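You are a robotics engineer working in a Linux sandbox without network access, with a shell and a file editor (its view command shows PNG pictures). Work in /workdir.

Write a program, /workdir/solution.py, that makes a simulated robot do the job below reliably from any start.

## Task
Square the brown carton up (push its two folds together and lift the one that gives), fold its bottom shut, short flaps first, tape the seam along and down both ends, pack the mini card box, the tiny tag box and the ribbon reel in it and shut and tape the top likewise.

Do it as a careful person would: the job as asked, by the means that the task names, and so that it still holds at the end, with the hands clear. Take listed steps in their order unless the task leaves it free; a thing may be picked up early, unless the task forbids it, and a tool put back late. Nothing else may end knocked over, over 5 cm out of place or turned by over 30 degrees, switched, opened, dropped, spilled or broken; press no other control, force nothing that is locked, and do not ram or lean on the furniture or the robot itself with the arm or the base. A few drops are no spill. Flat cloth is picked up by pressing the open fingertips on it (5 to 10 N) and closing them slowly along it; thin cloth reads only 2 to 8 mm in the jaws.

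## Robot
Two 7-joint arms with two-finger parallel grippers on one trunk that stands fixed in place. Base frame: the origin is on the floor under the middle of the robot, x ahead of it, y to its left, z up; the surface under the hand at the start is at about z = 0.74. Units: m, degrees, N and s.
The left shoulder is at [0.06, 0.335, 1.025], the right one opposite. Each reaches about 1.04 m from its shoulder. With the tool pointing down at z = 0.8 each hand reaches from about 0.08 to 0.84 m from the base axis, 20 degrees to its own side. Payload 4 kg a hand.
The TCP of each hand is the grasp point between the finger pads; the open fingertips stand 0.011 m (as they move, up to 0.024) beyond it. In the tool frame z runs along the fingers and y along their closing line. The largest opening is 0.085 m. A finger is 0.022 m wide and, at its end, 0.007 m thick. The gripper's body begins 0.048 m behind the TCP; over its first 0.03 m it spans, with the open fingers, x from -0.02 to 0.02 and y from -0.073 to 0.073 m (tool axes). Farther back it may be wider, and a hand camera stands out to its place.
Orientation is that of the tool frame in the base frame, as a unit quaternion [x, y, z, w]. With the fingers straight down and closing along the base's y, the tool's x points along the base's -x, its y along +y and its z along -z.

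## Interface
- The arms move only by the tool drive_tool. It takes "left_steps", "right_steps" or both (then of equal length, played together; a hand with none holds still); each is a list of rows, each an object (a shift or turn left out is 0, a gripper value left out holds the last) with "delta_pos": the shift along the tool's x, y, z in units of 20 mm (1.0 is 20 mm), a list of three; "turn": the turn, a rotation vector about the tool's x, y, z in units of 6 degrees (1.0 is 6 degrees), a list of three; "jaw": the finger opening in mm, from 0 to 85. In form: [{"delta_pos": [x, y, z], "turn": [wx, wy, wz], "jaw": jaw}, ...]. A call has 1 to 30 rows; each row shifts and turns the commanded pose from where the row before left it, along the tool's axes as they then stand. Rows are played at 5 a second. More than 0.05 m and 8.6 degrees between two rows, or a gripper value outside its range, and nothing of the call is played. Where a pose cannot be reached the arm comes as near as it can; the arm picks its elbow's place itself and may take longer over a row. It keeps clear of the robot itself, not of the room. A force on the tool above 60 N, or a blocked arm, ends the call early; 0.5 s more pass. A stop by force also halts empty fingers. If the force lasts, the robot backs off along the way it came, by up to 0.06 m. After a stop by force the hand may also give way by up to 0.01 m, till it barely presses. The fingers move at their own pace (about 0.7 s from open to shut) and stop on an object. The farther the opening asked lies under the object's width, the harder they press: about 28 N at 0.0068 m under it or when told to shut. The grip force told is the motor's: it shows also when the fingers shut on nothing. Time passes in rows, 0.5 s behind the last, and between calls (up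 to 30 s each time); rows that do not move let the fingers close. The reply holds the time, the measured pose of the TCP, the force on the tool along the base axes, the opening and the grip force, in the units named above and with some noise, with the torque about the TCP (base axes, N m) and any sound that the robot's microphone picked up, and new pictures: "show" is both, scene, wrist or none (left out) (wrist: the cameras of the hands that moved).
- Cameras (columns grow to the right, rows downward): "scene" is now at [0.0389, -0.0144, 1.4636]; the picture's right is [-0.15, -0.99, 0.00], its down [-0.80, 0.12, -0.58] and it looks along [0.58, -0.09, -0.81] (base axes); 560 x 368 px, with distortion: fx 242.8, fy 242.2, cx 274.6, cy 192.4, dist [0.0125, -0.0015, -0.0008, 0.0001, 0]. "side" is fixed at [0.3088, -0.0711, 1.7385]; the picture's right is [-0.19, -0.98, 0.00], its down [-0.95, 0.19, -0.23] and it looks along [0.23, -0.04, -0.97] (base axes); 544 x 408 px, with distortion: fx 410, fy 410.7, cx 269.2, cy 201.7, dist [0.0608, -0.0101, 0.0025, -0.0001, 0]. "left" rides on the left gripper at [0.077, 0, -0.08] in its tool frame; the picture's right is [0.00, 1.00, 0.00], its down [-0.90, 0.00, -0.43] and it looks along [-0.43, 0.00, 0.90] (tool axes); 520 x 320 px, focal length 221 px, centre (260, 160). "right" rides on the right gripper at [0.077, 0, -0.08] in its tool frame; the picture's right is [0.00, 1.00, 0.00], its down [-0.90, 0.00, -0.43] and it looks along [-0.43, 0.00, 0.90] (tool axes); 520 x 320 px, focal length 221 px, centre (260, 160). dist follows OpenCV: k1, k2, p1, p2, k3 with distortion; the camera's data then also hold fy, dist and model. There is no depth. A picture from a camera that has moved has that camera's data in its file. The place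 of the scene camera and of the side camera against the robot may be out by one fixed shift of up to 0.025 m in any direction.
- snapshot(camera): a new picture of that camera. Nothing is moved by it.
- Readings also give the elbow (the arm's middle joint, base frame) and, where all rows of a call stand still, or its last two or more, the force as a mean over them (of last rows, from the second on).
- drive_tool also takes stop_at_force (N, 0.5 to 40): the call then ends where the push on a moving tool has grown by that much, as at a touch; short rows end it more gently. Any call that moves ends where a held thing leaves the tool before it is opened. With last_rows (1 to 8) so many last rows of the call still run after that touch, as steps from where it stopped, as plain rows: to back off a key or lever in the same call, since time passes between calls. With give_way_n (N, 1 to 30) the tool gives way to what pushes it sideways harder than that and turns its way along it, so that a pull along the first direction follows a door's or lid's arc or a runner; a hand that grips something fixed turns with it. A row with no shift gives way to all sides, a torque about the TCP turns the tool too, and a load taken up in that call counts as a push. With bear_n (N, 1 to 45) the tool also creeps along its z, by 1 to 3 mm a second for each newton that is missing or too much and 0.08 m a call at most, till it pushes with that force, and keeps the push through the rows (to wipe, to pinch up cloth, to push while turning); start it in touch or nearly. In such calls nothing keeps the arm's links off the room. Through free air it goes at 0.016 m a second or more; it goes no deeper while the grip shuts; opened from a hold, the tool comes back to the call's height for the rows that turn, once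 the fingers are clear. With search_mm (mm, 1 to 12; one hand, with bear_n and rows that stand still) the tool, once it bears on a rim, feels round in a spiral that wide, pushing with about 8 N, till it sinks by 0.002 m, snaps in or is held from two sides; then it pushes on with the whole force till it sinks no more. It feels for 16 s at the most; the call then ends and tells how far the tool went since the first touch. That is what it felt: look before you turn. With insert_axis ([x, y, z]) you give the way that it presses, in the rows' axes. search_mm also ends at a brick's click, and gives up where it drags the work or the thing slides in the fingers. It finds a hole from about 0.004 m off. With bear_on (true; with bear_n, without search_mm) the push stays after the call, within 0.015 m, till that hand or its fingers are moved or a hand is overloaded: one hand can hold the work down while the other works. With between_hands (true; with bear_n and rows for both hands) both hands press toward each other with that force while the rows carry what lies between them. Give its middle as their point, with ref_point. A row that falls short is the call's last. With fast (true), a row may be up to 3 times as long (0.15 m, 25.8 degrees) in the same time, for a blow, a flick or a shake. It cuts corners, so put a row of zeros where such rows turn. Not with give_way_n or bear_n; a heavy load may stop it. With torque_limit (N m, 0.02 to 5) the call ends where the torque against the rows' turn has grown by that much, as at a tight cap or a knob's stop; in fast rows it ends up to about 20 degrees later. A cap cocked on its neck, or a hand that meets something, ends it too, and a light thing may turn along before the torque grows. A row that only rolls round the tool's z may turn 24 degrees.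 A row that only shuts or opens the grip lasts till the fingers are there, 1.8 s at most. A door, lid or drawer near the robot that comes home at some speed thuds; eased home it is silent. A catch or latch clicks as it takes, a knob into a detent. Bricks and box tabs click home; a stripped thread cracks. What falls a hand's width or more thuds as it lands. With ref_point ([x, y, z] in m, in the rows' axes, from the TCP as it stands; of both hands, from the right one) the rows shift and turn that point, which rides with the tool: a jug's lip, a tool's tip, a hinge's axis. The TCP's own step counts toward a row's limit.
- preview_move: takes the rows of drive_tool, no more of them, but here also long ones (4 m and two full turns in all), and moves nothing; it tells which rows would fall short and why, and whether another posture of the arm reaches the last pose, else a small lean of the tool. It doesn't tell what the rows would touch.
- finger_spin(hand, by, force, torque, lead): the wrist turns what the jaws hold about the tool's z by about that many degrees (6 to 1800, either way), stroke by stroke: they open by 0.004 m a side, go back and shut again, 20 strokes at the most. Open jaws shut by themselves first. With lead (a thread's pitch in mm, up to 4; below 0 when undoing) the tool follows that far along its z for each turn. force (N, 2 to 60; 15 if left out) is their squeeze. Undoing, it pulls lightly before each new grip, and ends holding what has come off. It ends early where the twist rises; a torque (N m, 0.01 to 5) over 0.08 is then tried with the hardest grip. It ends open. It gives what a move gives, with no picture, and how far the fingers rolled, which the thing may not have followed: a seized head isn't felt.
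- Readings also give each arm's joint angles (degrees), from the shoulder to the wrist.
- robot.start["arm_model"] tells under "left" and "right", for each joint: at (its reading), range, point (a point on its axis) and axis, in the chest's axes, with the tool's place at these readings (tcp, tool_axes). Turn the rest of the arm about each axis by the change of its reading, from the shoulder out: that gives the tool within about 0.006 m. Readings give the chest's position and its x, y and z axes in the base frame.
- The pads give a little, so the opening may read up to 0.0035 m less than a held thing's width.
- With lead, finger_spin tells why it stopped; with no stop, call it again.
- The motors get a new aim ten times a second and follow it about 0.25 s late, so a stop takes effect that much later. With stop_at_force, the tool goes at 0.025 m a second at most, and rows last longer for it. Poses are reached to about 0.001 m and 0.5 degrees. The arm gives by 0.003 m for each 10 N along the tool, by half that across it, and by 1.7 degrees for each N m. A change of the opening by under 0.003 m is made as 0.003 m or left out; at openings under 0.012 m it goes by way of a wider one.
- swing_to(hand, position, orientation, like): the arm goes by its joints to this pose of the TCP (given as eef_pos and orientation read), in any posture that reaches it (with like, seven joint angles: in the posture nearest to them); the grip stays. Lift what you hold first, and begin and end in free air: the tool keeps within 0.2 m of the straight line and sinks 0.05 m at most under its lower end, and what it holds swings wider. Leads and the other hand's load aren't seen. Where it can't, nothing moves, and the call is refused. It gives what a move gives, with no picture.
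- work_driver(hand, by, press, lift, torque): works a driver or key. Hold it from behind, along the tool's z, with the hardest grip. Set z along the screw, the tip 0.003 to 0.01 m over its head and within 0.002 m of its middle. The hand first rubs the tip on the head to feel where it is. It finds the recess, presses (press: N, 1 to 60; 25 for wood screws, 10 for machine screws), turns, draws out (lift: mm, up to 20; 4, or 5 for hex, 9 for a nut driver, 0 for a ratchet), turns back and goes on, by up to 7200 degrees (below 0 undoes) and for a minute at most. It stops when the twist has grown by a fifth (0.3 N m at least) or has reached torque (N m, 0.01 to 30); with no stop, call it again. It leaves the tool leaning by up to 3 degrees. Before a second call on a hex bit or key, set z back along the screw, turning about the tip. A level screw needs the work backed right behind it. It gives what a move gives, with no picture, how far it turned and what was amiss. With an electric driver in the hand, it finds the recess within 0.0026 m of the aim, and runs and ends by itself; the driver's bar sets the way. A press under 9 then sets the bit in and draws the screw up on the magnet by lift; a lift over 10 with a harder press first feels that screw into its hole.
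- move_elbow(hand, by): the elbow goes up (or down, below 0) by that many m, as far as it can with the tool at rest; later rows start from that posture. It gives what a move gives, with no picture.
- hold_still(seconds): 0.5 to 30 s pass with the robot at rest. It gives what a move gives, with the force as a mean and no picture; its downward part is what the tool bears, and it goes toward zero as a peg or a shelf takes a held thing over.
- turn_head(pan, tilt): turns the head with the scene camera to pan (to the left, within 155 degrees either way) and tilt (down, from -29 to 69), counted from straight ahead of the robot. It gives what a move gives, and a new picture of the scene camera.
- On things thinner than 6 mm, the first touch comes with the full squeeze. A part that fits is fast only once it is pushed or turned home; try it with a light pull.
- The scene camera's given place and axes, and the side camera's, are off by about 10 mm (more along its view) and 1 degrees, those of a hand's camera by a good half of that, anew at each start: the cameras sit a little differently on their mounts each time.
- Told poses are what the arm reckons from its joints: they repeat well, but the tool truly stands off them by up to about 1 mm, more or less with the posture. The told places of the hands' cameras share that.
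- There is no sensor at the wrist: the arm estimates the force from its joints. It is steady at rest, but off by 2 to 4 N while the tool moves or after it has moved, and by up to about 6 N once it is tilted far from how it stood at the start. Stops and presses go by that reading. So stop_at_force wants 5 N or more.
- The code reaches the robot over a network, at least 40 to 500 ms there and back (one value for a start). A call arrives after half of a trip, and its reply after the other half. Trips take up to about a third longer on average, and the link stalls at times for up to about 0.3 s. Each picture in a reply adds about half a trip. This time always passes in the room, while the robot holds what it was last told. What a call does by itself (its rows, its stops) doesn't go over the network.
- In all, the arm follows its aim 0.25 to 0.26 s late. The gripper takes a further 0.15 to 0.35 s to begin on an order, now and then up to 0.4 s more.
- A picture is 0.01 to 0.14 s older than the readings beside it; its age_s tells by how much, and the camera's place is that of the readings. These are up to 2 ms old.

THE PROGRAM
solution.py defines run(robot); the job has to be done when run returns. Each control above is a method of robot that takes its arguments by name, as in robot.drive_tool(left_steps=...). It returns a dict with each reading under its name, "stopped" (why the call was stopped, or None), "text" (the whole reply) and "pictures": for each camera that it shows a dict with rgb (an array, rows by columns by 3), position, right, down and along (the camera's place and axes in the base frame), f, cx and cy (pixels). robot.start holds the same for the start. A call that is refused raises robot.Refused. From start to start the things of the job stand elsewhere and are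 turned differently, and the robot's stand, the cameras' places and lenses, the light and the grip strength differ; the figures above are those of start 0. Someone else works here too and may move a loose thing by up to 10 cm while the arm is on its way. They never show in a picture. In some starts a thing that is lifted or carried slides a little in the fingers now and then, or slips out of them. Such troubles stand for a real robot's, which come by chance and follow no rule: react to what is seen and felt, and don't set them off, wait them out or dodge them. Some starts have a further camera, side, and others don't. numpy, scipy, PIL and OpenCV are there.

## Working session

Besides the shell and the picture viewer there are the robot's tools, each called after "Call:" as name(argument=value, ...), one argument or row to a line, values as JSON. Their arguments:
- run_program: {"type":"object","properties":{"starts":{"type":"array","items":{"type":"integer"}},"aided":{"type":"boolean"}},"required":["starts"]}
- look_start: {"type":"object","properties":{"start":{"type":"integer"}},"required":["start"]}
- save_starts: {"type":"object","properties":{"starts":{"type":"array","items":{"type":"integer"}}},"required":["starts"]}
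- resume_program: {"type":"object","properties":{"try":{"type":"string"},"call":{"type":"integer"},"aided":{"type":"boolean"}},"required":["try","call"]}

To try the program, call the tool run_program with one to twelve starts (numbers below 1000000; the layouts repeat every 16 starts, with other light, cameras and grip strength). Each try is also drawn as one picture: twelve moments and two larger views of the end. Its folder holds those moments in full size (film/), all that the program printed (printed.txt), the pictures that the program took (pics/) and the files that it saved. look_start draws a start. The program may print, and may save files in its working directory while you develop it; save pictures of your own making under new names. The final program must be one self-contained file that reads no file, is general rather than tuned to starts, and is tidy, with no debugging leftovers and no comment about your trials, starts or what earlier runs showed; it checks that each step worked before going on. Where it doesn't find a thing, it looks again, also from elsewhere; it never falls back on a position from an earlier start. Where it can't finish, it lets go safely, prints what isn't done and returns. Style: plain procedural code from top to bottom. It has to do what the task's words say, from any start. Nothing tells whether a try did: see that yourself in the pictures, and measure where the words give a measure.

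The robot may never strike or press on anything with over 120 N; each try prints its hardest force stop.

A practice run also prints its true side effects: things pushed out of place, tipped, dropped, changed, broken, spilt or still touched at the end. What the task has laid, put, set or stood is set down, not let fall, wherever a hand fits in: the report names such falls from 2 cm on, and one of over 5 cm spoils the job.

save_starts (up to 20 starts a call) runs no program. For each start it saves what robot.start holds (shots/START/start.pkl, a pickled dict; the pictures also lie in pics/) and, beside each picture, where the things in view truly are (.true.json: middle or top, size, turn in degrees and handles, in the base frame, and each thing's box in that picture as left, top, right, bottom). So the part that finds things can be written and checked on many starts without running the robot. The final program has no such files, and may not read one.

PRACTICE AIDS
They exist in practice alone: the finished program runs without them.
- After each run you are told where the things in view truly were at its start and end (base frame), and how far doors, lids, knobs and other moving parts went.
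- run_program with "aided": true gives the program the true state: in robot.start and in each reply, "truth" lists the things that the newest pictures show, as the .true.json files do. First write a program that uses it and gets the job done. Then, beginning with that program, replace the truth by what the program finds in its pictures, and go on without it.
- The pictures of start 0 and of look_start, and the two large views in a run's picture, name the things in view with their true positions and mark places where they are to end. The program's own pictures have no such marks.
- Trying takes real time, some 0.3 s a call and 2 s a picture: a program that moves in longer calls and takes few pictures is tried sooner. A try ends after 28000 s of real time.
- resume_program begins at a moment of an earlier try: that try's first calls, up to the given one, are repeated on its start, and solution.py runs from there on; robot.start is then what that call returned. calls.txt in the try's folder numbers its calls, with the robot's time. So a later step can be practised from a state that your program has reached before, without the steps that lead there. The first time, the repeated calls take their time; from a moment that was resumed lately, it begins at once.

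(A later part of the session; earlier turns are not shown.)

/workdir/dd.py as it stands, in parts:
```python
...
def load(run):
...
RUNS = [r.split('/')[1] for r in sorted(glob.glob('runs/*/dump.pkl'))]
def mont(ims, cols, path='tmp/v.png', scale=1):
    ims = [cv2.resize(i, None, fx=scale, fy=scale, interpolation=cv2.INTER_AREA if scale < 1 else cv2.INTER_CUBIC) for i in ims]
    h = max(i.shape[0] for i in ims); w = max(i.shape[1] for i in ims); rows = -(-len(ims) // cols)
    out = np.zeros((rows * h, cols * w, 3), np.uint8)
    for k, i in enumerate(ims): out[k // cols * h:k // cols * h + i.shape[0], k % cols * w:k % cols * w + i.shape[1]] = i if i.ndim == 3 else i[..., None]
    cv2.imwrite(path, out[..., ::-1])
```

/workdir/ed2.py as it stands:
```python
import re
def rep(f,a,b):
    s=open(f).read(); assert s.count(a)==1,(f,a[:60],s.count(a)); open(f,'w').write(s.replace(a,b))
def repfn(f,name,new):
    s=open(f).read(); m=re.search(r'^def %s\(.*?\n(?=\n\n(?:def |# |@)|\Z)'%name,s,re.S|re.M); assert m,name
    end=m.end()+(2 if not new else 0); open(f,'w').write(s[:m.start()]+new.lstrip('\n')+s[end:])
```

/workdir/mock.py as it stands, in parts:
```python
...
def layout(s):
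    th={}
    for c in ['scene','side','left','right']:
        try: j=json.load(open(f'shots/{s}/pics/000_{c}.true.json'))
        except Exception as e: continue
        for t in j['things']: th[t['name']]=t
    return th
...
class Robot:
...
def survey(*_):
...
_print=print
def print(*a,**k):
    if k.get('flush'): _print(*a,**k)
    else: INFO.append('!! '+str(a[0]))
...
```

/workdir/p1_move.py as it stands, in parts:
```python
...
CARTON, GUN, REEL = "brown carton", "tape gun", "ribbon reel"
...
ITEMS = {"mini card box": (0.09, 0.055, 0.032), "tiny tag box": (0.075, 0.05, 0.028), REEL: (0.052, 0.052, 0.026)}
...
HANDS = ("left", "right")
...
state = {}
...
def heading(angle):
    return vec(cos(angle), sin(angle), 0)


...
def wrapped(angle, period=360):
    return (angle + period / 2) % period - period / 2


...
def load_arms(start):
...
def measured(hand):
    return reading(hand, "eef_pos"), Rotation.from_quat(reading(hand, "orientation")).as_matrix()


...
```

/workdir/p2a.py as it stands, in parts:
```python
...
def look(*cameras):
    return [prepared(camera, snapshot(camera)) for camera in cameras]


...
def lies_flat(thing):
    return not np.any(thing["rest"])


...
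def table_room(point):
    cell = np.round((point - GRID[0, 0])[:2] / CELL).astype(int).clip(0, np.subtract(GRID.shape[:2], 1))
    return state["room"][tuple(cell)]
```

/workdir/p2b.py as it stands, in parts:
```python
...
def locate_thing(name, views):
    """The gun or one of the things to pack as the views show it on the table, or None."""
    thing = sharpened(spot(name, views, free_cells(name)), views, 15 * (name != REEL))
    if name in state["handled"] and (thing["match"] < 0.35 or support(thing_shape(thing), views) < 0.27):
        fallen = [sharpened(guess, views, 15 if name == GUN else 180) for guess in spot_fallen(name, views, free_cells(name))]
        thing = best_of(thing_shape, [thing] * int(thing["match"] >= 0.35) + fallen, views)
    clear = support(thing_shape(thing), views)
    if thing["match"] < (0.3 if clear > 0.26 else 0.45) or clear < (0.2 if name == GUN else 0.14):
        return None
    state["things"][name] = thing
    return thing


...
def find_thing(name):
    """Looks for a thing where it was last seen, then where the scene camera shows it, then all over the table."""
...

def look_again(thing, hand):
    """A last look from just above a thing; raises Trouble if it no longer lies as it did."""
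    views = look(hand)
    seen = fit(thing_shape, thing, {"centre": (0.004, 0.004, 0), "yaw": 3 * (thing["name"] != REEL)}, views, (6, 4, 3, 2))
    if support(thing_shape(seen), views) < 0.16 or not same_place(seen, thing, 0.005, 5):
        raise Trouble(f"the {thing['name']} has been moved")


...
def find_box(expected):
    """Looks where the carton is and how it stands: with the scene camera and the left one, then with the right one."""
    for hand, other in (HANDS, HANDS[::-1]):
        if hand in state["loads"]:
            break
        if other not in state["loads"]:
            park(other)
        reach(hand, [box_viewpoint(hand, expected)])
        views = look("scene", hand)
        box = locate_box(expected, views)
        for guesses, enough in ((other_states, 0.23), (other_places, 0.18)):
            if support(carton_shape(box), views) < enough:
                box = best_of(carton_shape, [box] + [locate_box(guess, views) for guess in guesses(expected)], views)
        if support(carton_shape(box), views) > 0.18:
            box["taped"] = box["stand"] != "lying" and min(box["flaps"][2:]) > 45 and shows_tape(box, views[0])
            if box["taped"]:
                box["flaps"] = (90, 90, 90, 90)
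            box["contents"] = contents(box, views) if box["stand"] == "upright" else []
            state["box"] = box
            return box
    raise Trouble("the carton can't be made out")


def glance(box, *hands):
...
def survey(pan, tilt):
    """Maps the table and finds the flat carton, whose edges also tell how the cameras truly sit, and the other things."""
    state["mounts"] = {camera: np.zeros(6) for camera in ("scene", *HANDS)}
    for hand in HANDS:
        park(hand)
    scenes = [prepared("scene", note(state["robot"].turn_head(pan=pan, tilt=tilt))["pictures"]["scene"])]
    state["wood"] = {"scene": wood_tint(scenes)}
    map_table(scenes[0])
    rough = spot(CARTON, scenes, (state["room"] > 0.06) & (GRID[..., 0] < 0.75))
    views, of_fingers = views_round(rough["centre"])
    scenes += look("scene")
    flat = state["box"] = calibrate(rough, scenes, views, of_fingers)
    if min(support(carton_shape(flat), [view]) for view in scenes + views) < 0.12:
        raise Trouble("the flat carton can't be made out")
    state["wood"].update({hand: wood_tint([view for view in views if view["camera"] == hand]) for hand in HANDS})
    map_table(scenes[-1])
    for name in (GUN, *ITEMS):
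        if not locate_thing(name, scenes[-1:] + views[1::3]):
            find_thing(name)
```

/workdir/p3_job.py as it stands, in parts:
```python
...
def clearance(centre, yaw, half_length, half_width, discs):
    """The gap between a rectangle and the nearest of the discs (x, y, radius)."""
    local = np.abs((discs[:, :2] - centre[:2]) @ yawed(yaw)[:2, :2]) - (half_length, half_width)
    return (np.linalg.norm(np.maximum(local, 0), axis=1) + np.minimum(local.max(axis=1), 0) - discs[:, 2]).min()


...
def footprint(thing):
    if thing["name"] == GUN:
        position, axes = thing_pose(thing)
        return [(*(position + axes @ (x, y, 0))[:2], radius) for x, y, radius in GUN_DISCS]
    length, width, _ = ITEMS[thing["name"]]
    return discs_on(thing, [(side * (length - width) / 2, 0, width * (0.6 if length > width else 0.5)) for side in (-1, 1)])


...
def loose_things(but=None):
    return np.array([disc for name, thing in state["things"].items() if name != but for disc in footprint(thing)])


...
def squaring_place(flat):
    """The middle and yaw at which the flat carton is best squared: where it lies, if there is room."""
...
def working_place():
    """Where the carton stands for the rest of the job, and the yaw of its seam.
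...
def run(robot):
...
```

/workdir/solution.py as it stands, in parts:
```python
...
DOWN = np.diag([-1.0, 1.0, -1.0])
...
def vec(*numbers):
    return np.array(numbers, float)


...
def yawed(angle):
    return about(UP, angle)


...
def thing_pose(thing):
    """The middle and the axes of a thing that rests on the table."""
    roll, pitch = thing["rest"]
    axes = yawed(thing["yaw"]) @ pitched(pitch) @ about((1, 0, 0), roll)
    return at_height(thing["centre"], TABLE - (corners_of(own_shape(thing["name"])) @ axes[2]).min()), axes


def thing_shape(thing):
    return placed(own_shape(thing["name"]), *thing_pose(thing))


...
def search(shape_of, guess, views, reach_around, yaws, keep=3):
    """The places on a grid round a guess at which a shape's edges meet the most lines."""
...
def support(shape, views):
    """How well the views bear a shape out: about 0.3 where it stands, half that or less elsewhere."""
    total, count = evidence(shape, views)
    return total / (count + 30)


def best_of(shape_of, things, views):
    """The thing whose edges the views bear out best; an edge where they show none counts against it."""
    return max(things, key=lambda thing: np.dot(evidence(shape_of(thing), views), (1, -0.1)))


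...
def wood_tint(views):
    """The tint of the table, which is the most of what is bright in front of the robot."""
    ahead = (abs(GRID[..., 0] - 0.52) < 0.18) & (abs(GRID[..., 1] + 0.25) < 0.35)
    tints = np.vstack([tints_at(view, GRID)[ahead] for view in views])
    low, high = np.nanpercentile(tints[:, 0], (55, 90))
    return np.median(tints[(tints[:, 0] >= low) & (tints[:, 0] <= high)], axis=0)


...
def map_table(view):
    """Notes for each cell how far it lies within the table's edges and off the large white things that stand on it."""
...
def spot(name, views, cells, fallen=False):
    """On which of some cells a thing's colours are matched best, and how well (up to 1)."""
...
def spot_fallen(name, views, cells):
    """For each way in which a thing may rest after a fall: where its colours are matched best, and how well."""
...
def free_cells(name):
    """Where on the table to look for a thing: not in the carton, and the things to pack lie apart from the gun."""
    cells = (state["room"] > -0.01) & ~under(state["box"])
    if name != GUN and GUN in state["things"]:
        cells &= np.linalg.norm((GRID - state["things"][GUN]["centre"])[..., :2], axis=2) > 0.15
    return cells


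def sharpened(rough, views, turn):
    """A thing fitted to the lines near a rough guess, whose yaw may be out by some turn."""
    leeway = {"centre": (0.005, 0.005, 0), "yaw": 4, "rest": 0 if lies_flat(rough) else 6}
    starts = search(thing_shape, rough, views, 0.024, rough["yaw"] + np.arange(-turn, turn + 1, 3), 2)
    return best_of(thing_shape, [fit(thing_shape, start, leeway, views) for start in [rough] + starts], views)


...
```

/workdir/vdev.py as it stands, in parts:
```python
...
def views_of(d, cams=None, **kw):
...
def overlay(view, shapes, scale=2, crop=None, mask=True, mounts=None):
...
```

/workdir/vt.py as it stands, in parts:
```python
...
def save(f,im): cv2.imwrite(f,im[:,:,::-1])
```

```bash
cd /workdir; python3 - <<'E'
from PIL import Image, ImageDraw
d='runs/063_start501/pics/'
names=['498_right','513_scene','516_right','519_scene','521_right','534_right','540_right','555_right','560_right','573_right','579_right','597_right']
W=Image.new('RGB',(4*400,3*255))
for i,n in enumerate(names):
    im=Image.open(d+n+'.png').convert('RGB').resize((400,255)); ImageDraw.Draw(im).text((3,3),n,fill=(255,0,0)); W.paste(im,((i%4)*400,(i//4)*255))
W.save('tmp/w.png')
E
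cat > m10.py <<'E'
exec(open('mock.py').read().split("if __name__")[0])
def one(s):
    global T,INFO,S; S=s; T=layout(s); INFO=[]; state.clear()
    r=Robot(pickle.load(open(f'shots/{s}/start.pkl','rb'))); state.update(robot=r,readings=dict(r.start),sounds='',loads={},things={},handled=set()); load_arms(r.start); state['aim']={h:measured(h) for h in HANDS}
    survey(); flat=state['box']; yaw=wrapped(flat['yaw']+90)-90; out=[]; n=0; base=dict(state['things']); wp=[]
    for name in base:
        for a in range(0,360,45):
            d=0
            others=loose_things(name)
            for k in np.arange(.01,.101,.01):
                t={**base[name],'centre':base[name]['centre']+k*heading(a)}; fp=np.array(footprint(t))
                if clearance(flat['centre'],yaw,.1625,.114,fp)<-.002 or table_room(t['centre'])<.03 or min(np.linalg.norm(f[:2]-o[:2])-f[2]-o[2] for f in fp for o in others)<-.008: break
                d=k
            t={**base[name],'centre':base[name]['centre']+d*heading(a)}
            if d<.02 or clearance(flat['centre'],yaw,.1625,.114,np.array(footprint(t)))>.06: continue
            state['things']={**base,name:t}; m,y=squaring_place(flat); discs=loose_things(); n+=1
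            l=clearance(m-.182*heading(y),y,.018,.033,discs); rr=clearance(m+.19*heading(y),y,.025,.07,discs); B=working_place()
            w=clearance(B[0],B[1],.1,.07,discs); wp.append(w)
            if min(l,rr)<-.003 or w<.01: out.append('%s@%d/%.0f L%.0f R%.0f W%.0f'%(name.split()[1],a,d*100,l*1000,rr*1000,w*1000))
            state['things']=dict(base)
    return '%d n=%d %s'%(s,n,' | '.join(out))
if __name__=='__main__':
    for l in Pool(2).imap(one,[int(a) for a in sys.argv[1:]] or range(16)): _print(l,flush=True)
E
nproc; time timeout 550 python3 m10.py
```

```text
2
0 n=9 
1 n=13 
2 n=12 gun@180/10 L13 R8 W7
3 n=10 
4 n=14 
5 n=9 card@225/10 L-15 R10 W33 | reel@0/10 L-9 R1 W57
6 n=16 tag@315/5 L-5 R-2 W55 | reel@225/5 L22 R12 W10
7 n=12 
8 n=15 
9 n=12 
10 n=13 card@315/10 L2 R9 W7 | gun@90/5 L-9 R7 W66
11 n=13 
12 n=11 
13 n=15 
14 n=11 
15 n=8 
real	0m33.095s
user	1m4.366s
sys	0m0.521s
```

View /workdir/tmp/w.png

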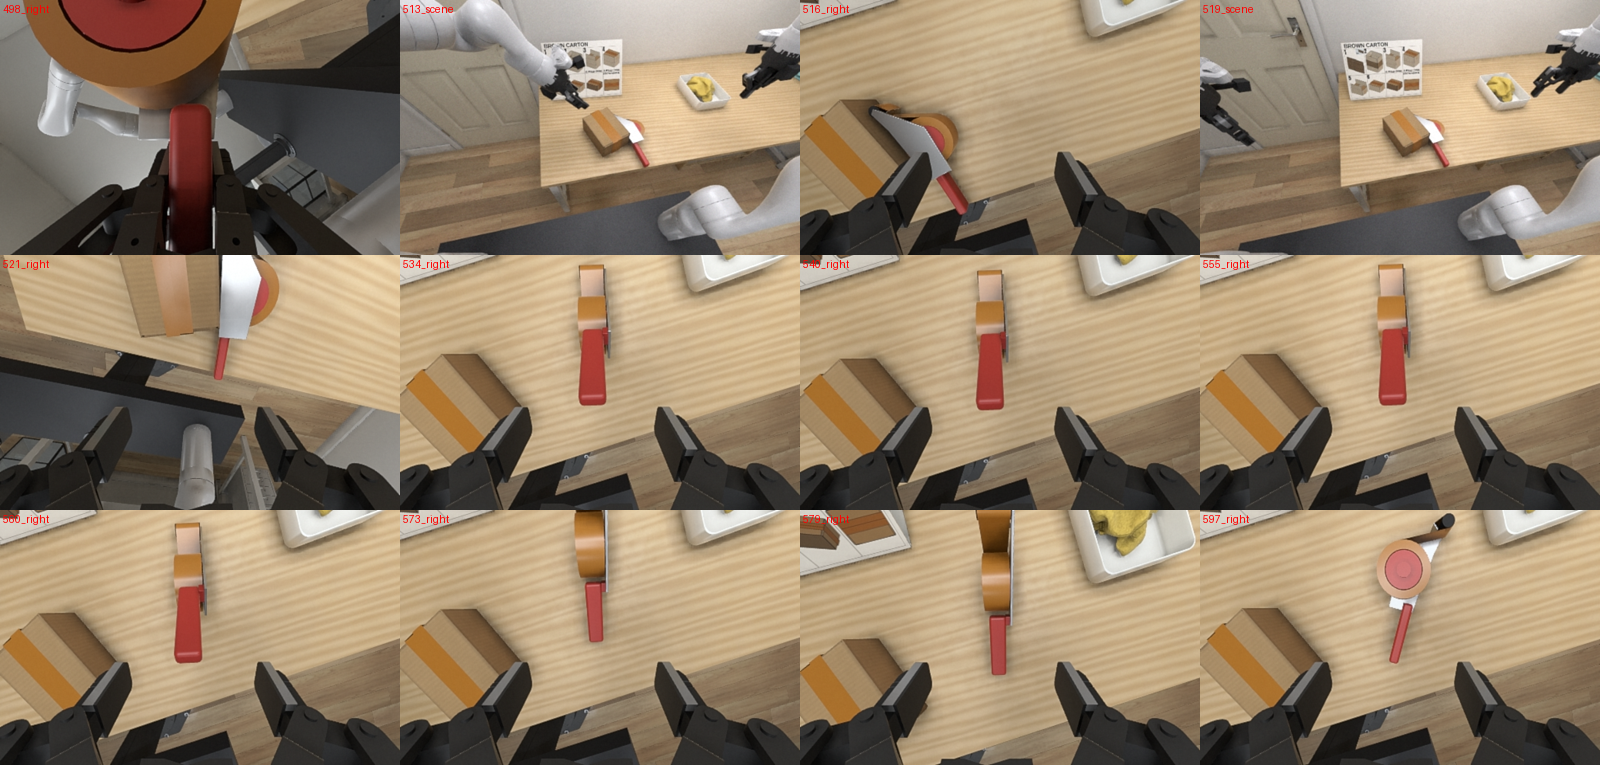

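```bash
cd /workdir; python3 - <<'E'
from ed2 import *
import subprocess
print(subprocess.run("grep -n 'def look_again\\|state\\[\"box\"\\] = box$\\|for name in (GUN, \\*ITEMS)' p*.py",shell=True,capture_output=True,text=True).stdout)
rep('p2b.py','''def look_again(thing, hand):''','''def find_things(names, views):
    """Makes out where some things lie: in the views, or else by a closer look."""
    for name in names:
        if not locate_thing(name, views):
            find_thing(name)


def look_again(thing, hand):''')
rep('p2b.py','''    for name in (GUN, *ITEMS):
        if not locate_thing(name, scenes[-1:] + views[1::3]):
            find_thing(name)
''','''    find_things((GUN, *ITEMS), scenes[-1:] + views[1::3])
''')
rep('p2b.py','''            state["box"] = box
            return box
''','''            state["box"] = box
            if box["stand"] == "lying":  # Room for the work is still to be chosen, and the other things may have been moved.
                find_things(list(state["things"]), views)
            return box
''')
E
cat dd.py | cut -c1-200; ls runs/054_start320 runs/055_start401 | tr '\n' ' ' | cut -c1-900
```

```text
p2b.py:155:def look_again(thing, hand):
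p2b.py:251:            state["box"] = box
p2b.py:337:    for name in (GUN, *ITEMS):

import pickle, glob, numpy as np, cv2
def load(run):
    f = open(f'runs/{run}/dump.pkl', 'rb'); D = pickle.load(f)
    if isinstance(D, dict):
        D = [D]
        try:
            while True: D.append(pickle.load(f))
        except EOFError: pass
    for d in D:
        for p in d['pics'].values():
            p['rgb'] = cv2.imdecode(np.frombuffer(p['png'], np.uint8), 1)
    return D
RUNS = [r.split('/')[1] for r in sorted(glob.glob('runs/*/dump.pkl'))]
def mont(ims, cols, path='tmp/v.png', scale=1):
    ims = [cv2.resize(i, None, fx=scale, fy=scale, interpolation=cv2.INTER_AREA if scale < 1 else cv2.INTER_CUBIC) for i in ims]
    h = max(i.shape[0] for i in ims); w = max(i.shape[1] for i in ims); rows = -(-len(ims) // cols)
    out = np.zeros((rows * h, cols * w, 3), np.uint8)
    for k, i in enumerate(ims): out[k // cols * h:k // cols * h + i.shape[0], k % cols * w:k % cols * w + i.shape[1]] = i if i.ndim == 3 else i[..., None]
    cv2.imwrite(path, out[..., ::-1])
runs/054_start320: calls.txt dump.pkl film film.png log.txt pics printed.txt solution.py state_148.pkl state_205.pkl state_227.pkl state_247.pkl state_274.pkl state_29.pkl state_296.pkl state_330.pkl state_382.pkl state_441.pkl state_66.pkl state_85.pkl state_97.pkl  runs/055_start401: calls.txt dump.pkl film film.png log.txt pics printed.txt solution.py state_100.pkl state_112.pkl state_178.pkl state_250.pkl state_259.pkl state_284.pkl state_304.pkl state_316.pkl state_345.pkl state_388.pkl state_408.pkl state_43.pkl state_450.pkl state_519.pkl state_609.pkl state_80.pkl 
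```

```bash
cd /workdir; cat > t15.py <<'E'
import glob
from multiprocessing import Pool
exec(open('vdev.py').read()); cv2.setNumThreads(1)
def one(run):
    st=pickle.load(open(sorted(glob.glob(f'runs/{run}/state_*.pkl'),key=lambda f:int(f.split('_')[-1][:-4]))[0],'rb')); out=[]
    for d in load(run):
        if d['tag']=='box' and d.get('found') and d['found']['stand']=='lying':
            state.update(st); state['things']=dict(st['things']); state['box']=d['found']
            v=views_of(d,('scene','left')); t0=time.process_time(); o=[]
            for n,old in st['things'].items():
                t=locate_thing(n,v)
                o.append('%s %s'%(n.split()[1],'NONE' if not t else '%d/%d(m%.2f)'%(1000*np.linalg.norm(t['centre']-old['centre']),wrapped(t['yaw']-old['yaw'],180)*(n!=REEL),t['match'])))
            out.append('a%.0f %s cpu%.1f'%(d['found']['angle'],' '.join(o),time.process_time()-t0))
    return run[4:]+' '+'\n         '.join(out)
if __name__=='__main__':
    for l in Pool(2).imap(one,[r for r in RUNS if r[:3] in('054','055')]): print(l,flush=True)
E
time timeout 550 python3 t15.py
```

```text
multiprocessing.pool.RemoteTraceback: 
"""
Traceback (most recent call last):
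  File "/workdir/t15.py", line 11, in one
    t=locate_thing(n,v)
  File "p2b.py", line 115, in locate_thing
    if name in state["handled"] and (thing["match"] < 0.35 or support(thing_shape(thing), views) < 0.27):
               ~~~~~^^^^^^^^^^^
KeyError: 'handled'
"""

The above exception was the direct cause of the following exception:

Traceback (most recent call last):
  File "/workdir/t15.py", line 16, in <module>
    for l in Pool(2).imap(one,[r for r in RUNS if r[:3] in('054','055')]): print(l,flush=True)
             ~~~~~~~~~~~~^^^^^^^^^^^^^^^^^^^^^^^^^^^^^^^^^^^^^^^^^^^^^^^^
KeyError: 'handled'

real	0m3.357s
user	0m5.898s
sys	0m0.515s
```

```bash
cd /workdir; sed -i "s/state.update(st); /state.update(st); state['handled']=set(); /" t15.py; time timeout 550 python3 t15.py
```

```text
start320 a92 gun 3/0(m0.88) card 2/-1(m0.88) tag 1/0(m0.81) reel 0/0(m0.76) cpu1.9
start321 a92 gun 2/0(m0.87) card 2/0(m0.92) tag 0/0(m0.86) reel NONE cpu1.7
start323 a2 gun 2/-1(m0.87) card 3/-4(m0.93) tag 2/0(m0.83) reel NONE cpu1.8
         a92 gun 0/0(m0.84) card 3/-4(m0.93) tag 3/0(m0.82) reel NONE cpu1.7
start324 a2 gun 4/1(m0.91) card 3/2(m0.75) tag 0/0(m0.84) reel 1/0(m0.75) cpu1.9
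         a92 gun 0/0(m0.85) card 6/-2(m0.89) tag 2/-1(m0.87) reel 2/0(m0.69) cpu1.7
start325 a2 gun 0/0(m0.85) card 4/0(m0.92) tag 1/0(m0.64) reel 0/0(m0.79) cpu1.7
         a92 gun 2/0(m0.86) card 2/0(m0.92) tag 4/0(m0.77) reel 1/0(m0.82) cpu1.8
start326 a2 gun 2/-1(m0.86) card 4/-1(m0.94) tag 0/0(m0.82) reel 1/0(m0.89) cpu1.8
         a93 gun 1/0(m0.87) card 4/0(m0.94) tag 1/0(m0.83) reel 2/0(m0.66) cpu1.9
start327 a92 gun 5/0(m0.88) card 1/0(m0.89) tag 2/-1(m0.79) reel NONE cpu1.7
start328 a92 gun 0/0(m0.84) card NONE tag 7/0(m0.85) reel 0/0(m0.82) cpu1.8
start329 a2 gun 5/0(m0.91) card 2/0(m0.88) tag 2/4(m0.83) reel 0/0(m0.78) cpu1.8
         a94 gun 1/0(m0.88) card 2/0(m0.90) tag 2/0(m0.84) reel 0/0(m0.79) cpu1.8
start330 a2 gun 2/0(m0.92) card 0/0(m0.77) tag 1/0(m0.82) reel NONE cpu1.8
         a92 gun 1/0(m0.91) card 0/-1(m0.90) tag 1/0(m0.84) reel NONE cpu1.7
start331 a2 gun 1/-1(m0.89) card 1/0(m0.90) tag 1/0(m0.75) reel 1/0(m0.88) cpu1.8
         a92 gun 1/0(m0.90) card 2/-1(m0.93) tag 2/-1(m0.79) reel 2/0(m0.69) cpu1.7
start332 a2 gun 6/0(m0.85) card 6/6(m0.88) tag 1/-2(m0.88) reel NONE cpu1.7
         a92 gun 4/0(m0.83) card 5/7(m0.91) tag 3/0(m0.88) reel NONE cpu1.8
start400 a93 gun 2/0(m0.89) card 3/0(m0.90) tag 1/0(m0.82) reel 1/0(m0.78) cpu1.7
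start401 a92 gun 2/0(m0.87) card 1/-1(m0.92) tag 0/1(m0.83) reel NONE cpu1.7
start403 a2 gun 2/-1(m0.89) card 3/0(m0.93) tag 1/0(m0.65) reel NONE cpu1.7
         a88 gun 2/0(m0.86) card 3/0(m0.94) tag 3/0(m0.84) reel NONE cpu1.7
start404 a2 gun 6/1(m0.92) card 8/0(m0.65) tag 0/0(m0.84) reel 2/0(m0.78) cpu1.7
         a92 gun 2/0(m0.85) card 10/-1(m0.89) tag 1/0(m0.77) reel NONE cpu1.7
start405 a2 gun 0/0(m0.86) card 2/0(m0.92) tag 1/0(m0.82) reel 0/0(m0.90) cpu1.7
         a92 gun 0/0(m0.90) card 2/0(m0.93) tag 2/-4(m0.85) reel 1/0(m0.88) cpu1.7
start406 a2 gun 4/0(m0.87) card 3/0(m0.93) tag 0/0(m0.79) reel 2/0(m0.94) cpu1.7
         a91 gun 0/0(m0.85) card 1/0(m0.93) tag 1/0(m0.80) reel NONE cpu1.7
start407 a92 gun 1/0(m0.86) card 1/0(m0.87) tag 5/0(m0.82) reel NONE cpu1.8multiprocessing.pool.RemoteTraceback: 
"""
Traceback (most recent call last):
  File "/workdir/t15.py", line 5, in one
    st=pickle.load(open(sorted(glob.glob(f'runs/{run}/state_*.pkl'),key=lambda f:int(f.split('_')[-1][:-4]))[0],'rb')); out=[]
                        ~~~~~~~~~~~~~~~~~~~~~~~~~~~~~~~~~~~~~~~~~~~~~~~~~~~~~~~~~~~~~~~~~~~~~~~~~~~~~~~~~~~~^^^
IndexError: list index out of range
"""

The above exception was the direct cause of the following exception:

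Traceback (most recent call last):
  File "/workdir/t15.py", line 16, in <module>
    for l in Pool(2).imap(one,[r for r in RUNS if r[:3] in('054','055')]): print(l,flush=True)
             ~~~~~~~~~~~~^^^^^^^^^^^^^^^^^^^^^^^^^^^^^^^^^^^^^^^^^^^^^^^^
IndexError: list index out of range

real	0m54.062s
user	1m44.431s
sys	0m2.357s
```

```bash
cd /workdir; sed -n 871,899p solution.py; sed -n 441,459p solution.py; cat > t16.py <<'E'
import glob
exec(open('vdev.py').read())
D='runs/063_start501/pics/'
def pic(n):
    p=json.load(open(D+n+'.json')); p['rgb']=cv2.imread(D+n+'.png')[...,::-1].copy(); return p
def tcp(p):
    R=np.array([p['right'],p['down'],p['along']]).T; M=np.array([[0,1,0],[-.9026,0,-.4305],[-.4305,0,.9026]]).T; T=Rotation.from_matrix(R@M.T).as_matrix()
    return vec(*p['position'])-T@vec(.077,0,-.08),T,85
PL=(vec(.36,.3,1.09),yawed(135)@DOWN,85); PR=(vec(.36,-.6,1.09),yawed(180)@DOWN,85)
def sv(n): return views_of({'hands':{'left':PL,'right':PR},'pics':{'scene':pic(n)}})
def rv(n): p=pic(n); return views_of({'hands':{'left':PL,'right':tcp(p)},'pics':{'right':p}})
print([f.split('/')[-1][:-4] for f in sorted(glob.glob(D+'0[0-4]*_scene.png'))])
s0=sv(sorted(glob.glob(D+'0[0-4]*_scene.png'))[2].split('/')[-1][:-4])
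flat={'stand':'lying','centre':vec(.559,-.2,0)+.0675*heading(-96),'yaw':-96,'angle':2}
g=search(carton_shape,flat,s0,.06,[flat['yaw']],1)[0]; state['mounts']['scene'][:3]=(flat['centre']-g['centre'])@s0[0]['axes']; print(state['mounts']['scene'])
state['wood']={'scene':wood_tint(s0),'right':wood_tint(rv('597_right'))}; map_table(s0[0]); state['handled']={GUN}
state['box']={'centre':vec(.496,-.185,0),'yaw':199}
ims=[]
for s,r in (('537_scene','540_right'),('558_scene','560_right'),('576_scene','579_right')):
    v=sv(s)+rv(r); t=locate_thing(GUN,v)
    print(r,t['centre'],t['yaw'],t['rest'],'m%.2f s%.2f'%(t['match'],support(thing_shape(t),v)),'grip',(thing_pose(t)[0]+thing_pose(t)[1]@vec(-.11,-.017,0)).round(3))
    for guess in spot_fallen(GUN,v,free_cells(GUN)):
        f=sharpened(guess,v,15); print('    ',np.round(guess['rest']),'->',f['centre'],round(f['yaw']),np.round(f['rest']),'m%.2f s%.2f'%(f['match'],support(thing_shape(f),v)))
    ims+=[cv2.resize(overlay(x,[thing_shape(t)],4 if x['camera']=='scene' else 2,'auto',False),None,fx=1,fy=1) for x in v]
mont(ims,6,'tmp/w.png')
E
python3 t16.py; python3 - <<'E'
L=open('/workdir/runs/063_start501/calls.txt').read().split('\n')
print(' | '.join(' '.join(l.split()[i] for i in (0,1,3)) for l in L[505:560]))
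E
```

```text
def spot_fallen_gun(views, cells):
    """For each rest of a fallen gun: where its handle and its roll meet their colours best, and how well (up to 1)."""
    marks = {"red": np.linspace((-0.147, -0.017, 0), (-0.045, -0.017, 0), 7),
             "orange": GUN_ROLL + 0.047 * np.array([heading(angle) for angle in range(15, 180, 30)])}
    layers = {colour: np.float32([coloured(views, colour, GRID + z * UP, 0.15) for z in np.arange(15) * 4 * CELL])
              for colour in marks}

    def best_place(rest, yaw):
        gun = {"name": GUN, "centre": np.zeros(3), "yaw": yaw, "rest": rest}
        (position, axes), match = thing_pose(gun), 0
        for colour, points in marks.items():
            for x, y, z in np.round((points @ axes.T + position - TABLE * UP) / CELL).astype(int):
                match = match + np.roll(layers[colour][(z + 2) // 4], (-x, -y), (0, 1))
        match = cv2.GaussianBlur(match, (0, 0), 1) * cells / 13
        return {**gun, "centre": at_height(GRID.reshape(-1, 3)[match.argmax()], 0), "match": match.max()}

    return [max((best_place(rest, yaw) for yaw in range(0, 360, 5)), key=lambda gun: gun["match"]) for rest in GUN_RESTS]


def spot_fallen(name, views, cells):
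    """For each way in which a thing may rest after a fall: where its colours are matched best, and how well."""
    if name == GUN:
        return spot_fallen_gun(views, cells)
    rough = spot(name, views, cells, fallen=True)
    if name == REEL:
        return [rough, {**spot(name, views, cells), "rest": (90, 0)}]
    return [{**rough, "rest": rest} for rest in ((90, 0), (0, 90))]


def prepared(camera, picture, masked=True):
    """A view: the picture without its distortion, where the robot doesn't hide it, and its lines by direction."""
    lens = np.array([[picture["f"], 0, picture["cx"]], [0, picture.get("fy", picture["f"]), picture["cy"]], [0, 0, 1]])
    rgb = np.asarray(picture["rgb"], np.uint8)
    maps = cv2.initUndistortRectifyMap(lens, vec(*picture.get("dist", (0,) * 5)), None, lens, rgb.shape[1::-1], cv2.CV_32F)
    view = {"camera": camera, "rgb": cv2.remap(rgb, *maps, cv2.INTER_CUBIC, borderMode=cv2.BORDER_REPLICATE),
            "lens": lens, "position": vec(*picture["position"]),
            "axes": Rotation.from_matrix(np.array([picture[name] for name in ("right", "down", "along")]).T).as_matrix()}
    hidden = np.pad(np.zeros(rgb.shape[:2], np.uint8)[2:-2, 2:-2], 2, constant_values=1)
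    position, axes = camera_pose(view)
    for centre, radius in robot_balls() if masked else ():
        if (centre - position) @ axes[:, 2] > radius + 0.01:
            rim = centre + radius * np.array([axes @ heading(angle) for angle in range(0, 360, 30)])
            cv2.fillConvexPoly(hidden, project(view, rim).clip(-2000, 2000).round().astype(np.int32), 1)
    view["open"] = cv2.dilate(hidden, np.ones((3, 3))) == 0
    view["lines"], view["crests"] = (maps * view["open"] for maps in line_maps(view["rgb"]))
    return view


['000_scene', '007_scene', '038_scene', '042_scene']
[ 0.0246  0.0156 -0.0113  0.      0.      0.    ]
540_right [ 0.5989 -0.5003  0.    ] 345.0456324344427 [-93.7652  24.5284] m0.67 s0.20 grip [ 0.509 -0.475  0.88 ]
     [180  -4] -> [ 0.5478 -0.4964  0.    ] -9 [176.  -6.] m0.57 s0.05
     [-90.  48.] -> [ 0.5558 -0.489   0.    ] 344 [-93.  51.] m0.72 s0.20
     [-90. -22.] -> [ 0.5985 -0.5002  0.    ] 345 [-93.  -8.] m0.60 s0.19
     [90 -7] -> [ 0.5498 -0.4873  0.    ] 344 [88. -6.] m0.56 s0.20
     [-90  25] -> [ 0.5989 -0.5003  0.    ] 345 [-94.  25.] m0.67 s0.20
     [-45   0] -> [ 0.5862 -0.5282  0.    ] 340 [-37.  -1.] m0.55 s0.04
     [45  0] -> [ 0.5294 -0.4855  0.    ] 341 [48.  0.] m0.50 s0.04
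     [-45  35] -> [ 0.5847 -0.484   0.    ] 342 [-44.  37.] m0.75 s0.08
     [-135   35] -> [ 0.5834 -0.5034  0.    ] -13 [-145.   39.] m0.68 s0.07
     [ 0 35] -> [ 0.5562 -0.4912  0.    ] 333 [-3. 36.] m0.68 s0.06
560_right [ 0.5973 -0.4999  0.    ] 344.9154152888289 [-92.0804 -18.6483] m0.58 s0.20 grip [ 0.492 -0.471  0.774]
     [180  -4] -> [ 0.5517 -0.5019  0.    ] -15 [162.  -5.] m0.57 s0.07
     [-90.  48.] -> [ 0.5579 -0.4894  0.    ] 344 [-92.  49.] m0.71 s0.19
     [-90. -22.] -> [ 0.5973 -0.4999  0.    ] 345 [-92. -19.] m0.58 s0.20
     [90 -7] -> [ 0.5495 -0.4865  0.    ] 344 [89. -5.] m0.56 s0.20
     [-90  25] -> [ 0.605  -0.5021  0.    ] 345 [-93.  24.] m0.65 s0.19
     [-45   0] -> [ 0.5867 -0.5191  0.    ] 338 [-49.  -3.] m0.55 s0.05
     [45  0] -> [ 0.5469 -0.4881  0.    ] 343 [45. -1.] m0.49 s0.07
     [-45  35] -> [ 0.599  -0.4977  0.    ] 337 [-40.  37.] m0.77 s0.06
     [-135   35] -> [ 0.6274 -0.4979  0.    ] 20 [-140.   36.] m0.67 s0.04
     [ 0 35] -> [ 0.5495 -0.5164  0.    ] 327 [-6. 36.] m0.67 s0.05
579_right [ 0.5838 -0.4966  0.    ] 344.6117096709292 [-95.2674 -26.5436] m0.97 s0.28 grip [ 0.482 -0.467  0.77 ]
     [180  -4] -> [ 0.61   -0.5267  0.    ] 344 [177.   1.] m0.77 s0.11
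     [-90.  48.] -> [ 0.6188 -0.5058  0.    ] 341 [-94.  48.] m0.53 s0.17
     [-90. -22.] -> [ 0.5838 -0.4966  0.    ] 345 [-95. -27.] m0.97 s0.28
     [90 -7] -> [ 0.6076 -0.502   0.    ] 344 [90. -7.] m0.98 s0.20
     [-90  25] -> [ 0.6175 -0.5053  0.    ] 346 [-87.  25.] m0.63 s0.18
     [-45   0] -> [ 0.6109 -0.5004  0.    ] 338 [-54.   1.] m0.82 s0.05
     [45  0] -> [ 0.6025 -0.5034  0.    ] 342 [44. -1.] m0.95 s0.06
     [-45  35] -> [ 0.6075 -0.5206  0.    ] 345 [-51.  34.] m0.56 s0.03
     [-135   35] -> [ 0.6372 -0.5127  0.    ] -5 [-134.   38.] m0.55 s0.05
     [ 0 35] -> [ 0.5265 -0.4754  0.    ] 315 [-1. 37.] m0.58 s0.03
506 1514.3 snapshot | 507 1519.8 drive_tool | 508 1529.6 swing_to | 509 1530.8 drive_tool | 510 1534.3 drive_tool | 511 1536.3 drive_tool | 512 1537.5 hold_still | 513 1538.7 drive_tool | 514 1541.8 drive_tool | 515 1549.7 swing_to | 516 1550.5 drive_tool | 517 1553.8 drive_tool | 518 1553.9 snapshot | 519 1554.8 snapshot | 520 1560.3 drive_tool | 521 1560.5 snapshot | 522 1566.5 drive_tool | 523 1569.0 drive_tool | 524 1569.1 snapshot | 525 1573.8 drive_tool | 526 1574.0 snapshot | 527 1582.0 drive_tool | 528 1585.5 drive_tool | 529 1587.3 drive_tool | 530 1588.5 hold_still | 531 1589.8 drive_tool | 532 1593.7 drive_tool | 533 1596.2 drive_tool | 534 1599.3 drive_tool | 535 1599.4 snapshot | 536 1600.4 snapshot | 537 1605.7 drive_tool | 538 1606.6 drive_tool | 539 1606.8 snapshot | 540 1612.7 drive_tool | 541 1615.2 drive_tool | 542 1615.4 snapshot | 543 1619.9 drive_tool | 544 1620.8 drive_tool | 545 1620.9 snapshot | 546 1627.1 drive_tool | 547 1630.6 swing_to | 548 1634.3 swing_to | 549 1637.8 swing_to | 550 1640.0 drive_tool | 551 1643.5 drive_tool | 552 1645.7 drive_tool | 553 1646.9 hold_still | 554 1653.1 drive_tool | 555 1654.4 drive_tool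 | 556 1655.6 hold_still | 557 1657.8 drive_tool | 558 1659.9 drive_tool | 559 1663.7 swing_to | 560 1667.8 swing_to
```

View /workdir/tmp/w.png

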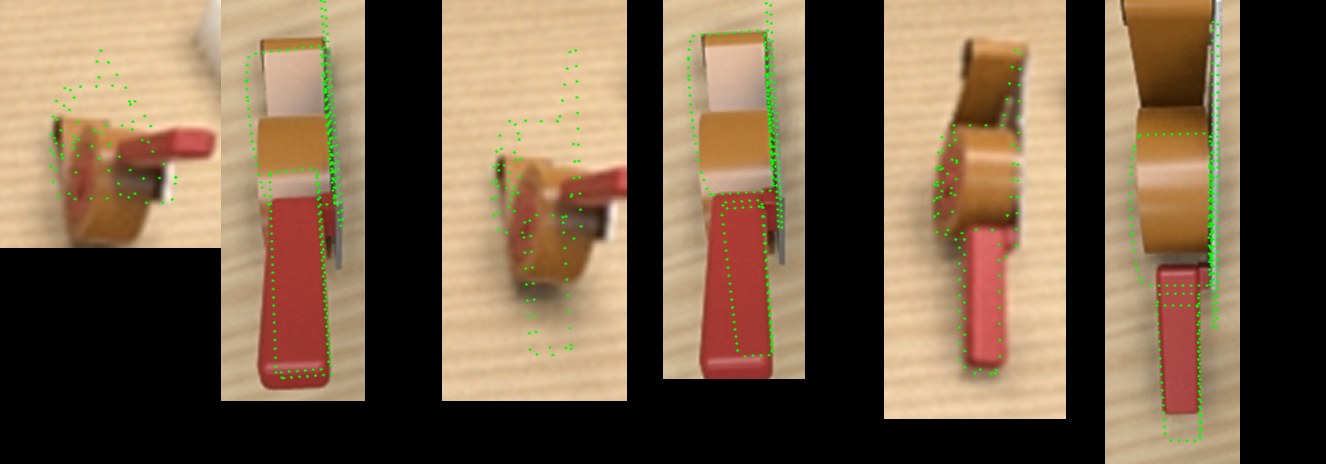

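```bash
cd /workdir; sed -n 678,687p solution.py; sed -n 755,766p solution.py; cat > t17.py <<'E'
import glob
from multiprocessing import Pool
exec(open('vdev.py').read()); cv2.setNumThreads(1)
def one(run):
    F=sorted(glob.glob(f'runs/{run}/state_*.pkl'),key=lambda f:int(f.split('_')[-1][:-4])); out=[]
    if not F: return ''
    for d in load(run):
        if d['tag'] in('gun','item') and d.get('name') and d['truth']:
            n=d['name']; tr=d['truth'].get('red tape gun' if n==GUN else n)
            if not tr or not(tr.get('tilt',0)>10 or (d.get('found') and np.any(d['found'].get('rest',0)))): continue
            G=[f for f in F if int(f.split('_')[-1][:-4])<=d['call']] or F[:1]
            st=pickle.load(open(G[-1],'rb')); state.update(st); state['handled']={n}
            if 'wood' not in st or 'joints' not in d: continue
            v=views_of(d,[c for c in d['pics'] if c=='scene' or c==('right' if n==GUN else 'left')])
            if len(v)<2: continue
            thing=sharpened(spot(n,v,free_cells(n)),v,15*(n!=REEL))
            C=[thing]*int(thing['match']>=.35)+[sharpened(g,v,15 if n==GUN else 180) for g in spot_fallen(n,v,free_cells(n))]
            a=best_of(thing_shape,C,v); b=max(C,key=lambda t:t['match']*support(thing_shape(t),v))
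            def err(t):
                p,R=thing_pose(t); return 'r%s e%d dt%d m%.2f s%.2f'%(np.round(t['rest']).astype(int),1000*np.linalg.norm(p-tr['centre']),np.degrees(np.arccos(np.clip(R[2,2],-1,1)))-tr.get('tilt',0),t['match'],support(thing_shape(t),v))
            out.append('%s #%d %s %s%s'%(run,d['call'],n.split()[1],err(a),'' if a is b else '   NEW '+err(b)))
    return '\n'.join(out)
if __name__=='__main__':
    for l in Pool(2).imap(one,[r for r in RUNS if r[:3]>='050' and r[:3]!='054']):
        if l: print(l,flush=True)
E
time timeout 560 python3 t17.py
```

```text
def evidence(shape, views, mounts=None):
    """The sum of line strengths along a shape's visible edges, and at how many points they were taken."""
    total, count = 0.0, 0
    for view in views:
        pixels, _, directions = edge_pixels(view, corners_of(shape), *visible_edges(shape, view), mounts)
        index = pixel_index(view, pixels)
        total, count = total + view["crests"][(directions, *index)].sum(), count + view["open"][index].sum()
    return total, count


def support(shape, views):
    """How well the views bear a shape out: about 0.3 where it stands, half that or less elsewhere."""
    total, count = evidence(shape, views)
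    return total / (count + 30)


def best_of(shape_of, things, views):
    """The thing whose edges the views bear out best; an edge where they show none counts against it."""
    return max(things, key=lambda thing: np.dot(evidence(shape_of(thing), views), (1, -0.1)))


# ---------------------------------------------------------------- colours
050_start15 #320 gun r[184  -5] e2 dt-1 m0.63 s0.20
050_start15 #342 gun r[182  -5] e1 dt0 m0.77 s0.35
050_start15 #364 gun r[182  -5] e1 dt0 m0.76 s0.36
050_start15 #386 gun r[183  -5] e1 dt-1 m0.75 s0.37
050_start2 #285 gun r[-89  49] e1 dt0 m0.78 s0.24
050_start2 #306 gun r[-89  49] e1 dt0 m0.78 s0.23
050_start2 #328 gun r[-89  49] e1 dt0 m0.76 s0.24
052_start0 #199 gun r[-92 -20] e5 dt1 m0.95 s0.22
052_start0 #217 gun r[-92 -20] e5 dt1 m0.95 s0.22
052_start0 #234 gun r[-91 -22] e13 dt0 m0.95 s0.24
052_start4 #202 gun r[-92  26] e0 dt1 m0.83 s0.24
052_start4 #222 gun r[86 -4] e25 dt-3 m0.61 s0.25
052_start4 #241 gun r[88 -6] e24 dt-2 m0.62 s0.26
052_start4 #260 gun r[88 -5] e23 dt-2 m0.61 s0.26
052_start5 #217 gun r[ 3 35] e474 dt-53 m0.54 s0.14
052_start5 #244 gun r[ 1 35] e476 dt-53 m0.54 s0.14
052_start5 #269 gun r[ 1 35] e476 dt-53 m0.54 s0.15
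052_start5 #297 gun r[ 1 35] e476 dt-53 m0.54 s0.15
052_start5 #324 gun r[ 1 35] e476 dt-53 m0.54 s0.15
052_start6 #249 gun r[-91 -20] e2 dt0 m0.94 s0.31
052_start6 #270 gun r[-91 -22] e3 dt0 m0.94 s0.33
052_start6 #287 gun r[-91 -20] e2 dt0 m0.95 s0.33
052_start6 #305 gun r[-91 -22] e3 dt0 m0.94 s0.33
052_start8 #270 gun r[179  -3] e0 dt0 m0.85 s0.34
052_start8 #285 gun r[179  -3] e0 dt0 m0.84 s0.34
052_start9 #241 gun r[ 69 -17] e256 dt-5 m0.46 s0.19
052_start9 #267 gun r[-67  36] e282 dt-4 m0.46 s0.18   NEW r[-92  45] e150 dt15 m0.46 s0.19
052_start9 #287 gun r[-129   43] e281 dt41 m0.46 s0.21   NEW r[-93  49] e150 dt15 m0.46 s0.22
052_start9 #308 gun r[-93  49] e150 dt15 m0.46 s0.22
053_start0 #175 gun r[183  -4] e1 dt-1 m0.52 s0.32
053_start0 #195 gun r[-90  50] e0 dt0 m0.80 s0.28
053_start0 #269 gun r[-93 -21] e3 dt2 m0.98 s0.30
053_start1 #261 gun r[182  -6] e3 dt-2 m0.72 s0.27
053_start1 #281 gun r[-90  49] e1 dt0 m0.80 s0.30
053_start5 #187 gun r[178  -4] e2 dt0 m0.81 s0.40
053_start5 #204 gun r[-91  48] e0 dt0 m0.78 s0.26
053_start5 #225 gun r[-91  48] e0 dt0 m0.78 s0.26
053_start5 #246 gun r[-91  48] e0 dt0 m0.78 s0.27
053_start5 #266 gun r[-90  49] e0 dt0 m0.79 s0.25
053_start6 #192 gun r[-96 -21] e4 dt5 m0.97 s0.31
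053_start6 #217 gun r[-90 -21] e2 dt0 m0.95 s0.33
053_start6 #269 gun r[-91  48] e0 dt0 m0.81 s0.29
053_start6 #286 gun r[-92  50] e1 dt1 m0.81 s0.29
053_start7 #189 gun r[87 -5] e7 dt-3 m0.82 s0.34   NEW r[-94 -22] e2 dt3 m0.96 s0.31
053_start7 #201 gun r[-96 -21] e4 dt5 m0.89 s0.34
053_start7 #222 gun r[-96 -21] e4 dt5 m0.89 s0.35
053_start7 #240 gun r[-97 -21] e5 dt6 m0.89 s0.36
053_start7 #257 gun r[-96 -20] e9 dt5 m0.89 s0.33
053_start8 #206 gun r[181  -3] e1 dt0 m0.54 s0.34
053_start8 #226 gun r[-91  50] e0 dt0 m0.82 s0.32
053_start9 #219 gun r[186  -4] e4 dt-3 m0.68 s0.33
053_start9 #239 gun r[-91  50] e0 dt0 m0.80 s0.24
055_start407 #423 reel r[82 -2] e4 dt-7 m0.49 s0.20
055_start407 #453 reel r[82 -2] e4 dt-7 m0.49 s0.20
055_start407 #488 reel r[82 -3] e4 dt-7 m0.50 s0.18
055_start407 #520 reel r[95  1] e7 dt4 m0.50 s0.17
055_start407 #550 reel r[82  1] e3 dt-8 m0.51 s0.18
055_start407 #581 reel r[82  2] e3 dt-8 m0.50 s0.19
055_start407 #612 reel r[95  1] e4 dt5 m0.51 s0.19
056_start420 #381 reel r[90  0] e2 dt0 m0.55 s0.21
056_start423 #329 reel r[91  0] e2 dt0 m0.48 s0.20
056_start425 #338 reel r[96 -2] e7 dt5 m0.57 s0.24
056_start425 #471 gun r[-93 -21] e2 dt3 m0.87 s0.31
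056_start427 #314 tag r[89 -2] e1 dt0 m0.62 s0.30
056_start427 #342 tag r[87 -6] e4 dt-3 m0.56 s0.30
056_start427 #366 tag r[87 -1] e1 dt-3 m0.52 s0.32
056_start427 #393 tag r[89 -1] e1 dt-1 m0.55 s0.29
056_start427 #417 tag r[87 -1] e1 dt-2 m0.49 s0.31
056_start427 #446 tag r[89 -1] e1 dt0 m0.58 s0.30
056_start427 #471 tag r[89 -1] e1 dt0 m0.55 s0.30
056_start430 #376 tag r[91 -3] e4 dt0 m0.61 s0.32
056_start430 #403 tag r[91 -2] e4 dt1 m0.61 s0.32
056_start430 #430 tag r[90 -3] e4 dt0 m0.61 s0.32
056_start430 #457 tag r[92 -3] e4 dt2 m0.61 s0.34
056_start430 #484 tag r[90 -3] e4 dt0 m0.61 s0.32
056_start430 #511 tag r[90 -3] e4 dt0 m0.60 s0.32
056_start430 #541 tag r[90 -2] e4 dt0 m0.59 s0.34
057_start427 #66 tag r[89  0] e1 dt-1 m0.55 s0.31
057_start427 #77 tag r[89 -2] e1 dt-1 m0.60 s0.31
057_start427 #89 tag r[84 -2] e3 dt-5 m0.53 s0.33
057_start430 #72 tag r[90  0] e3 dt0 m0.61 s0.35
057_start430 #83 tag r[90 -1] e1 dt0 m0.68 s0.32
057_start430 #95 tag r[89  0] e2 dt0 m0.67 s0.33
057_start430 #107 tag r[89 -1] e1 dt-1 m0.69 s0.32
058_start418 #56 tag r[88 -1] e2 dt-1 m0.52 s0.32
058_start418 #103 reel r[94  1] e6 dt3 m0.58 s0.21
058_start418 #120 reel r[0 0] e1 dt-180 m0.64 s0.24
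058_start420 #58 tag r[91  1] e1 dt0 m0.78 s0.28
058_start420 #103 reel r[90  0] e1 dt0 m0.58 s0.27
058_start427 #52 tag r[89 -1] e1 dt0 m0.56 s0.31
058_start430 #55 tag r[91 -2] e4 dt1 m0.62 s0.33
058_start430 #86 reel r[89 -2] e4 dt0 m0.63 s0.26
058_start430 #106 reel r[0 0] e6 dt-180 m0.67 s0.16
real	4m46.726s
user	9m11.685s
sys	0m5.636s
```

```bash
cd /workdir; python3 - <<'E'
from ed2 import *
rep('p2b.py','''        thing = best_of(thing_shape, [thing] * int(thing["match"] >= 0.35) + fallen, views)
''','''        thing = max([thing] * int(thing["match"] >= 0.35) + fallen,
                    key=lambda guess: guess["match"] * support(thing_shape(guess), views))
''')
s=open('t17.py').read()
s=s.replace("if not tr or not(tr.get('tilt',0)>10 or (d.get('found') and np.any(d['found'].get('rest',0)))): continue","if not tr or tr.get('tilt',0)>3 or not d.get('found') or np.linalg.norm((d['found']['centre']-tr['centre'])[:2])>.01: continue")
s=s.replace("if len(v)<2: continue","if not v or time.process_time()>200: continue")
s=s.replace("            C=[thing]","            if thing['match']>=.35 and support(thing_shape(thing),v)>=.27: continue\n            C=[thing]")
s=s.replace("out.append('%s #%d %s %s%s'%(run,d['call'],n.split()[1],err(a),'' if a is b else '   NEW '+err(b)))","out.append(n.split()[1] if lies_flat(a) and lies_flat(b) else '\\n%s #%d %s %s%s\\n'%(run,d['call'],n.split()[1],err(a),'' if a is b else '   NEW '+err(b)))")
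s=s.replace("return '\\n'.join(out)","return ' '.join(out)").replace("r[:3]>='050' and r[:3]!='054'","r[:3] in('055','056','057','058')")
open('t18.py','w').write(s)
E
time timeout 500 python3 t18.py
```

```text
tag reel 
055_start400 #349 reel r[86  0] e18 dt86 m0.32 s0.09
 reel
tag reel
reel
reel reel reel
reel
reel reel
reel reel reel
reel reel
reel
reel
reel reel
reel
real	2m28.301s
user	4m50.066s
sys	0m2.872s
```

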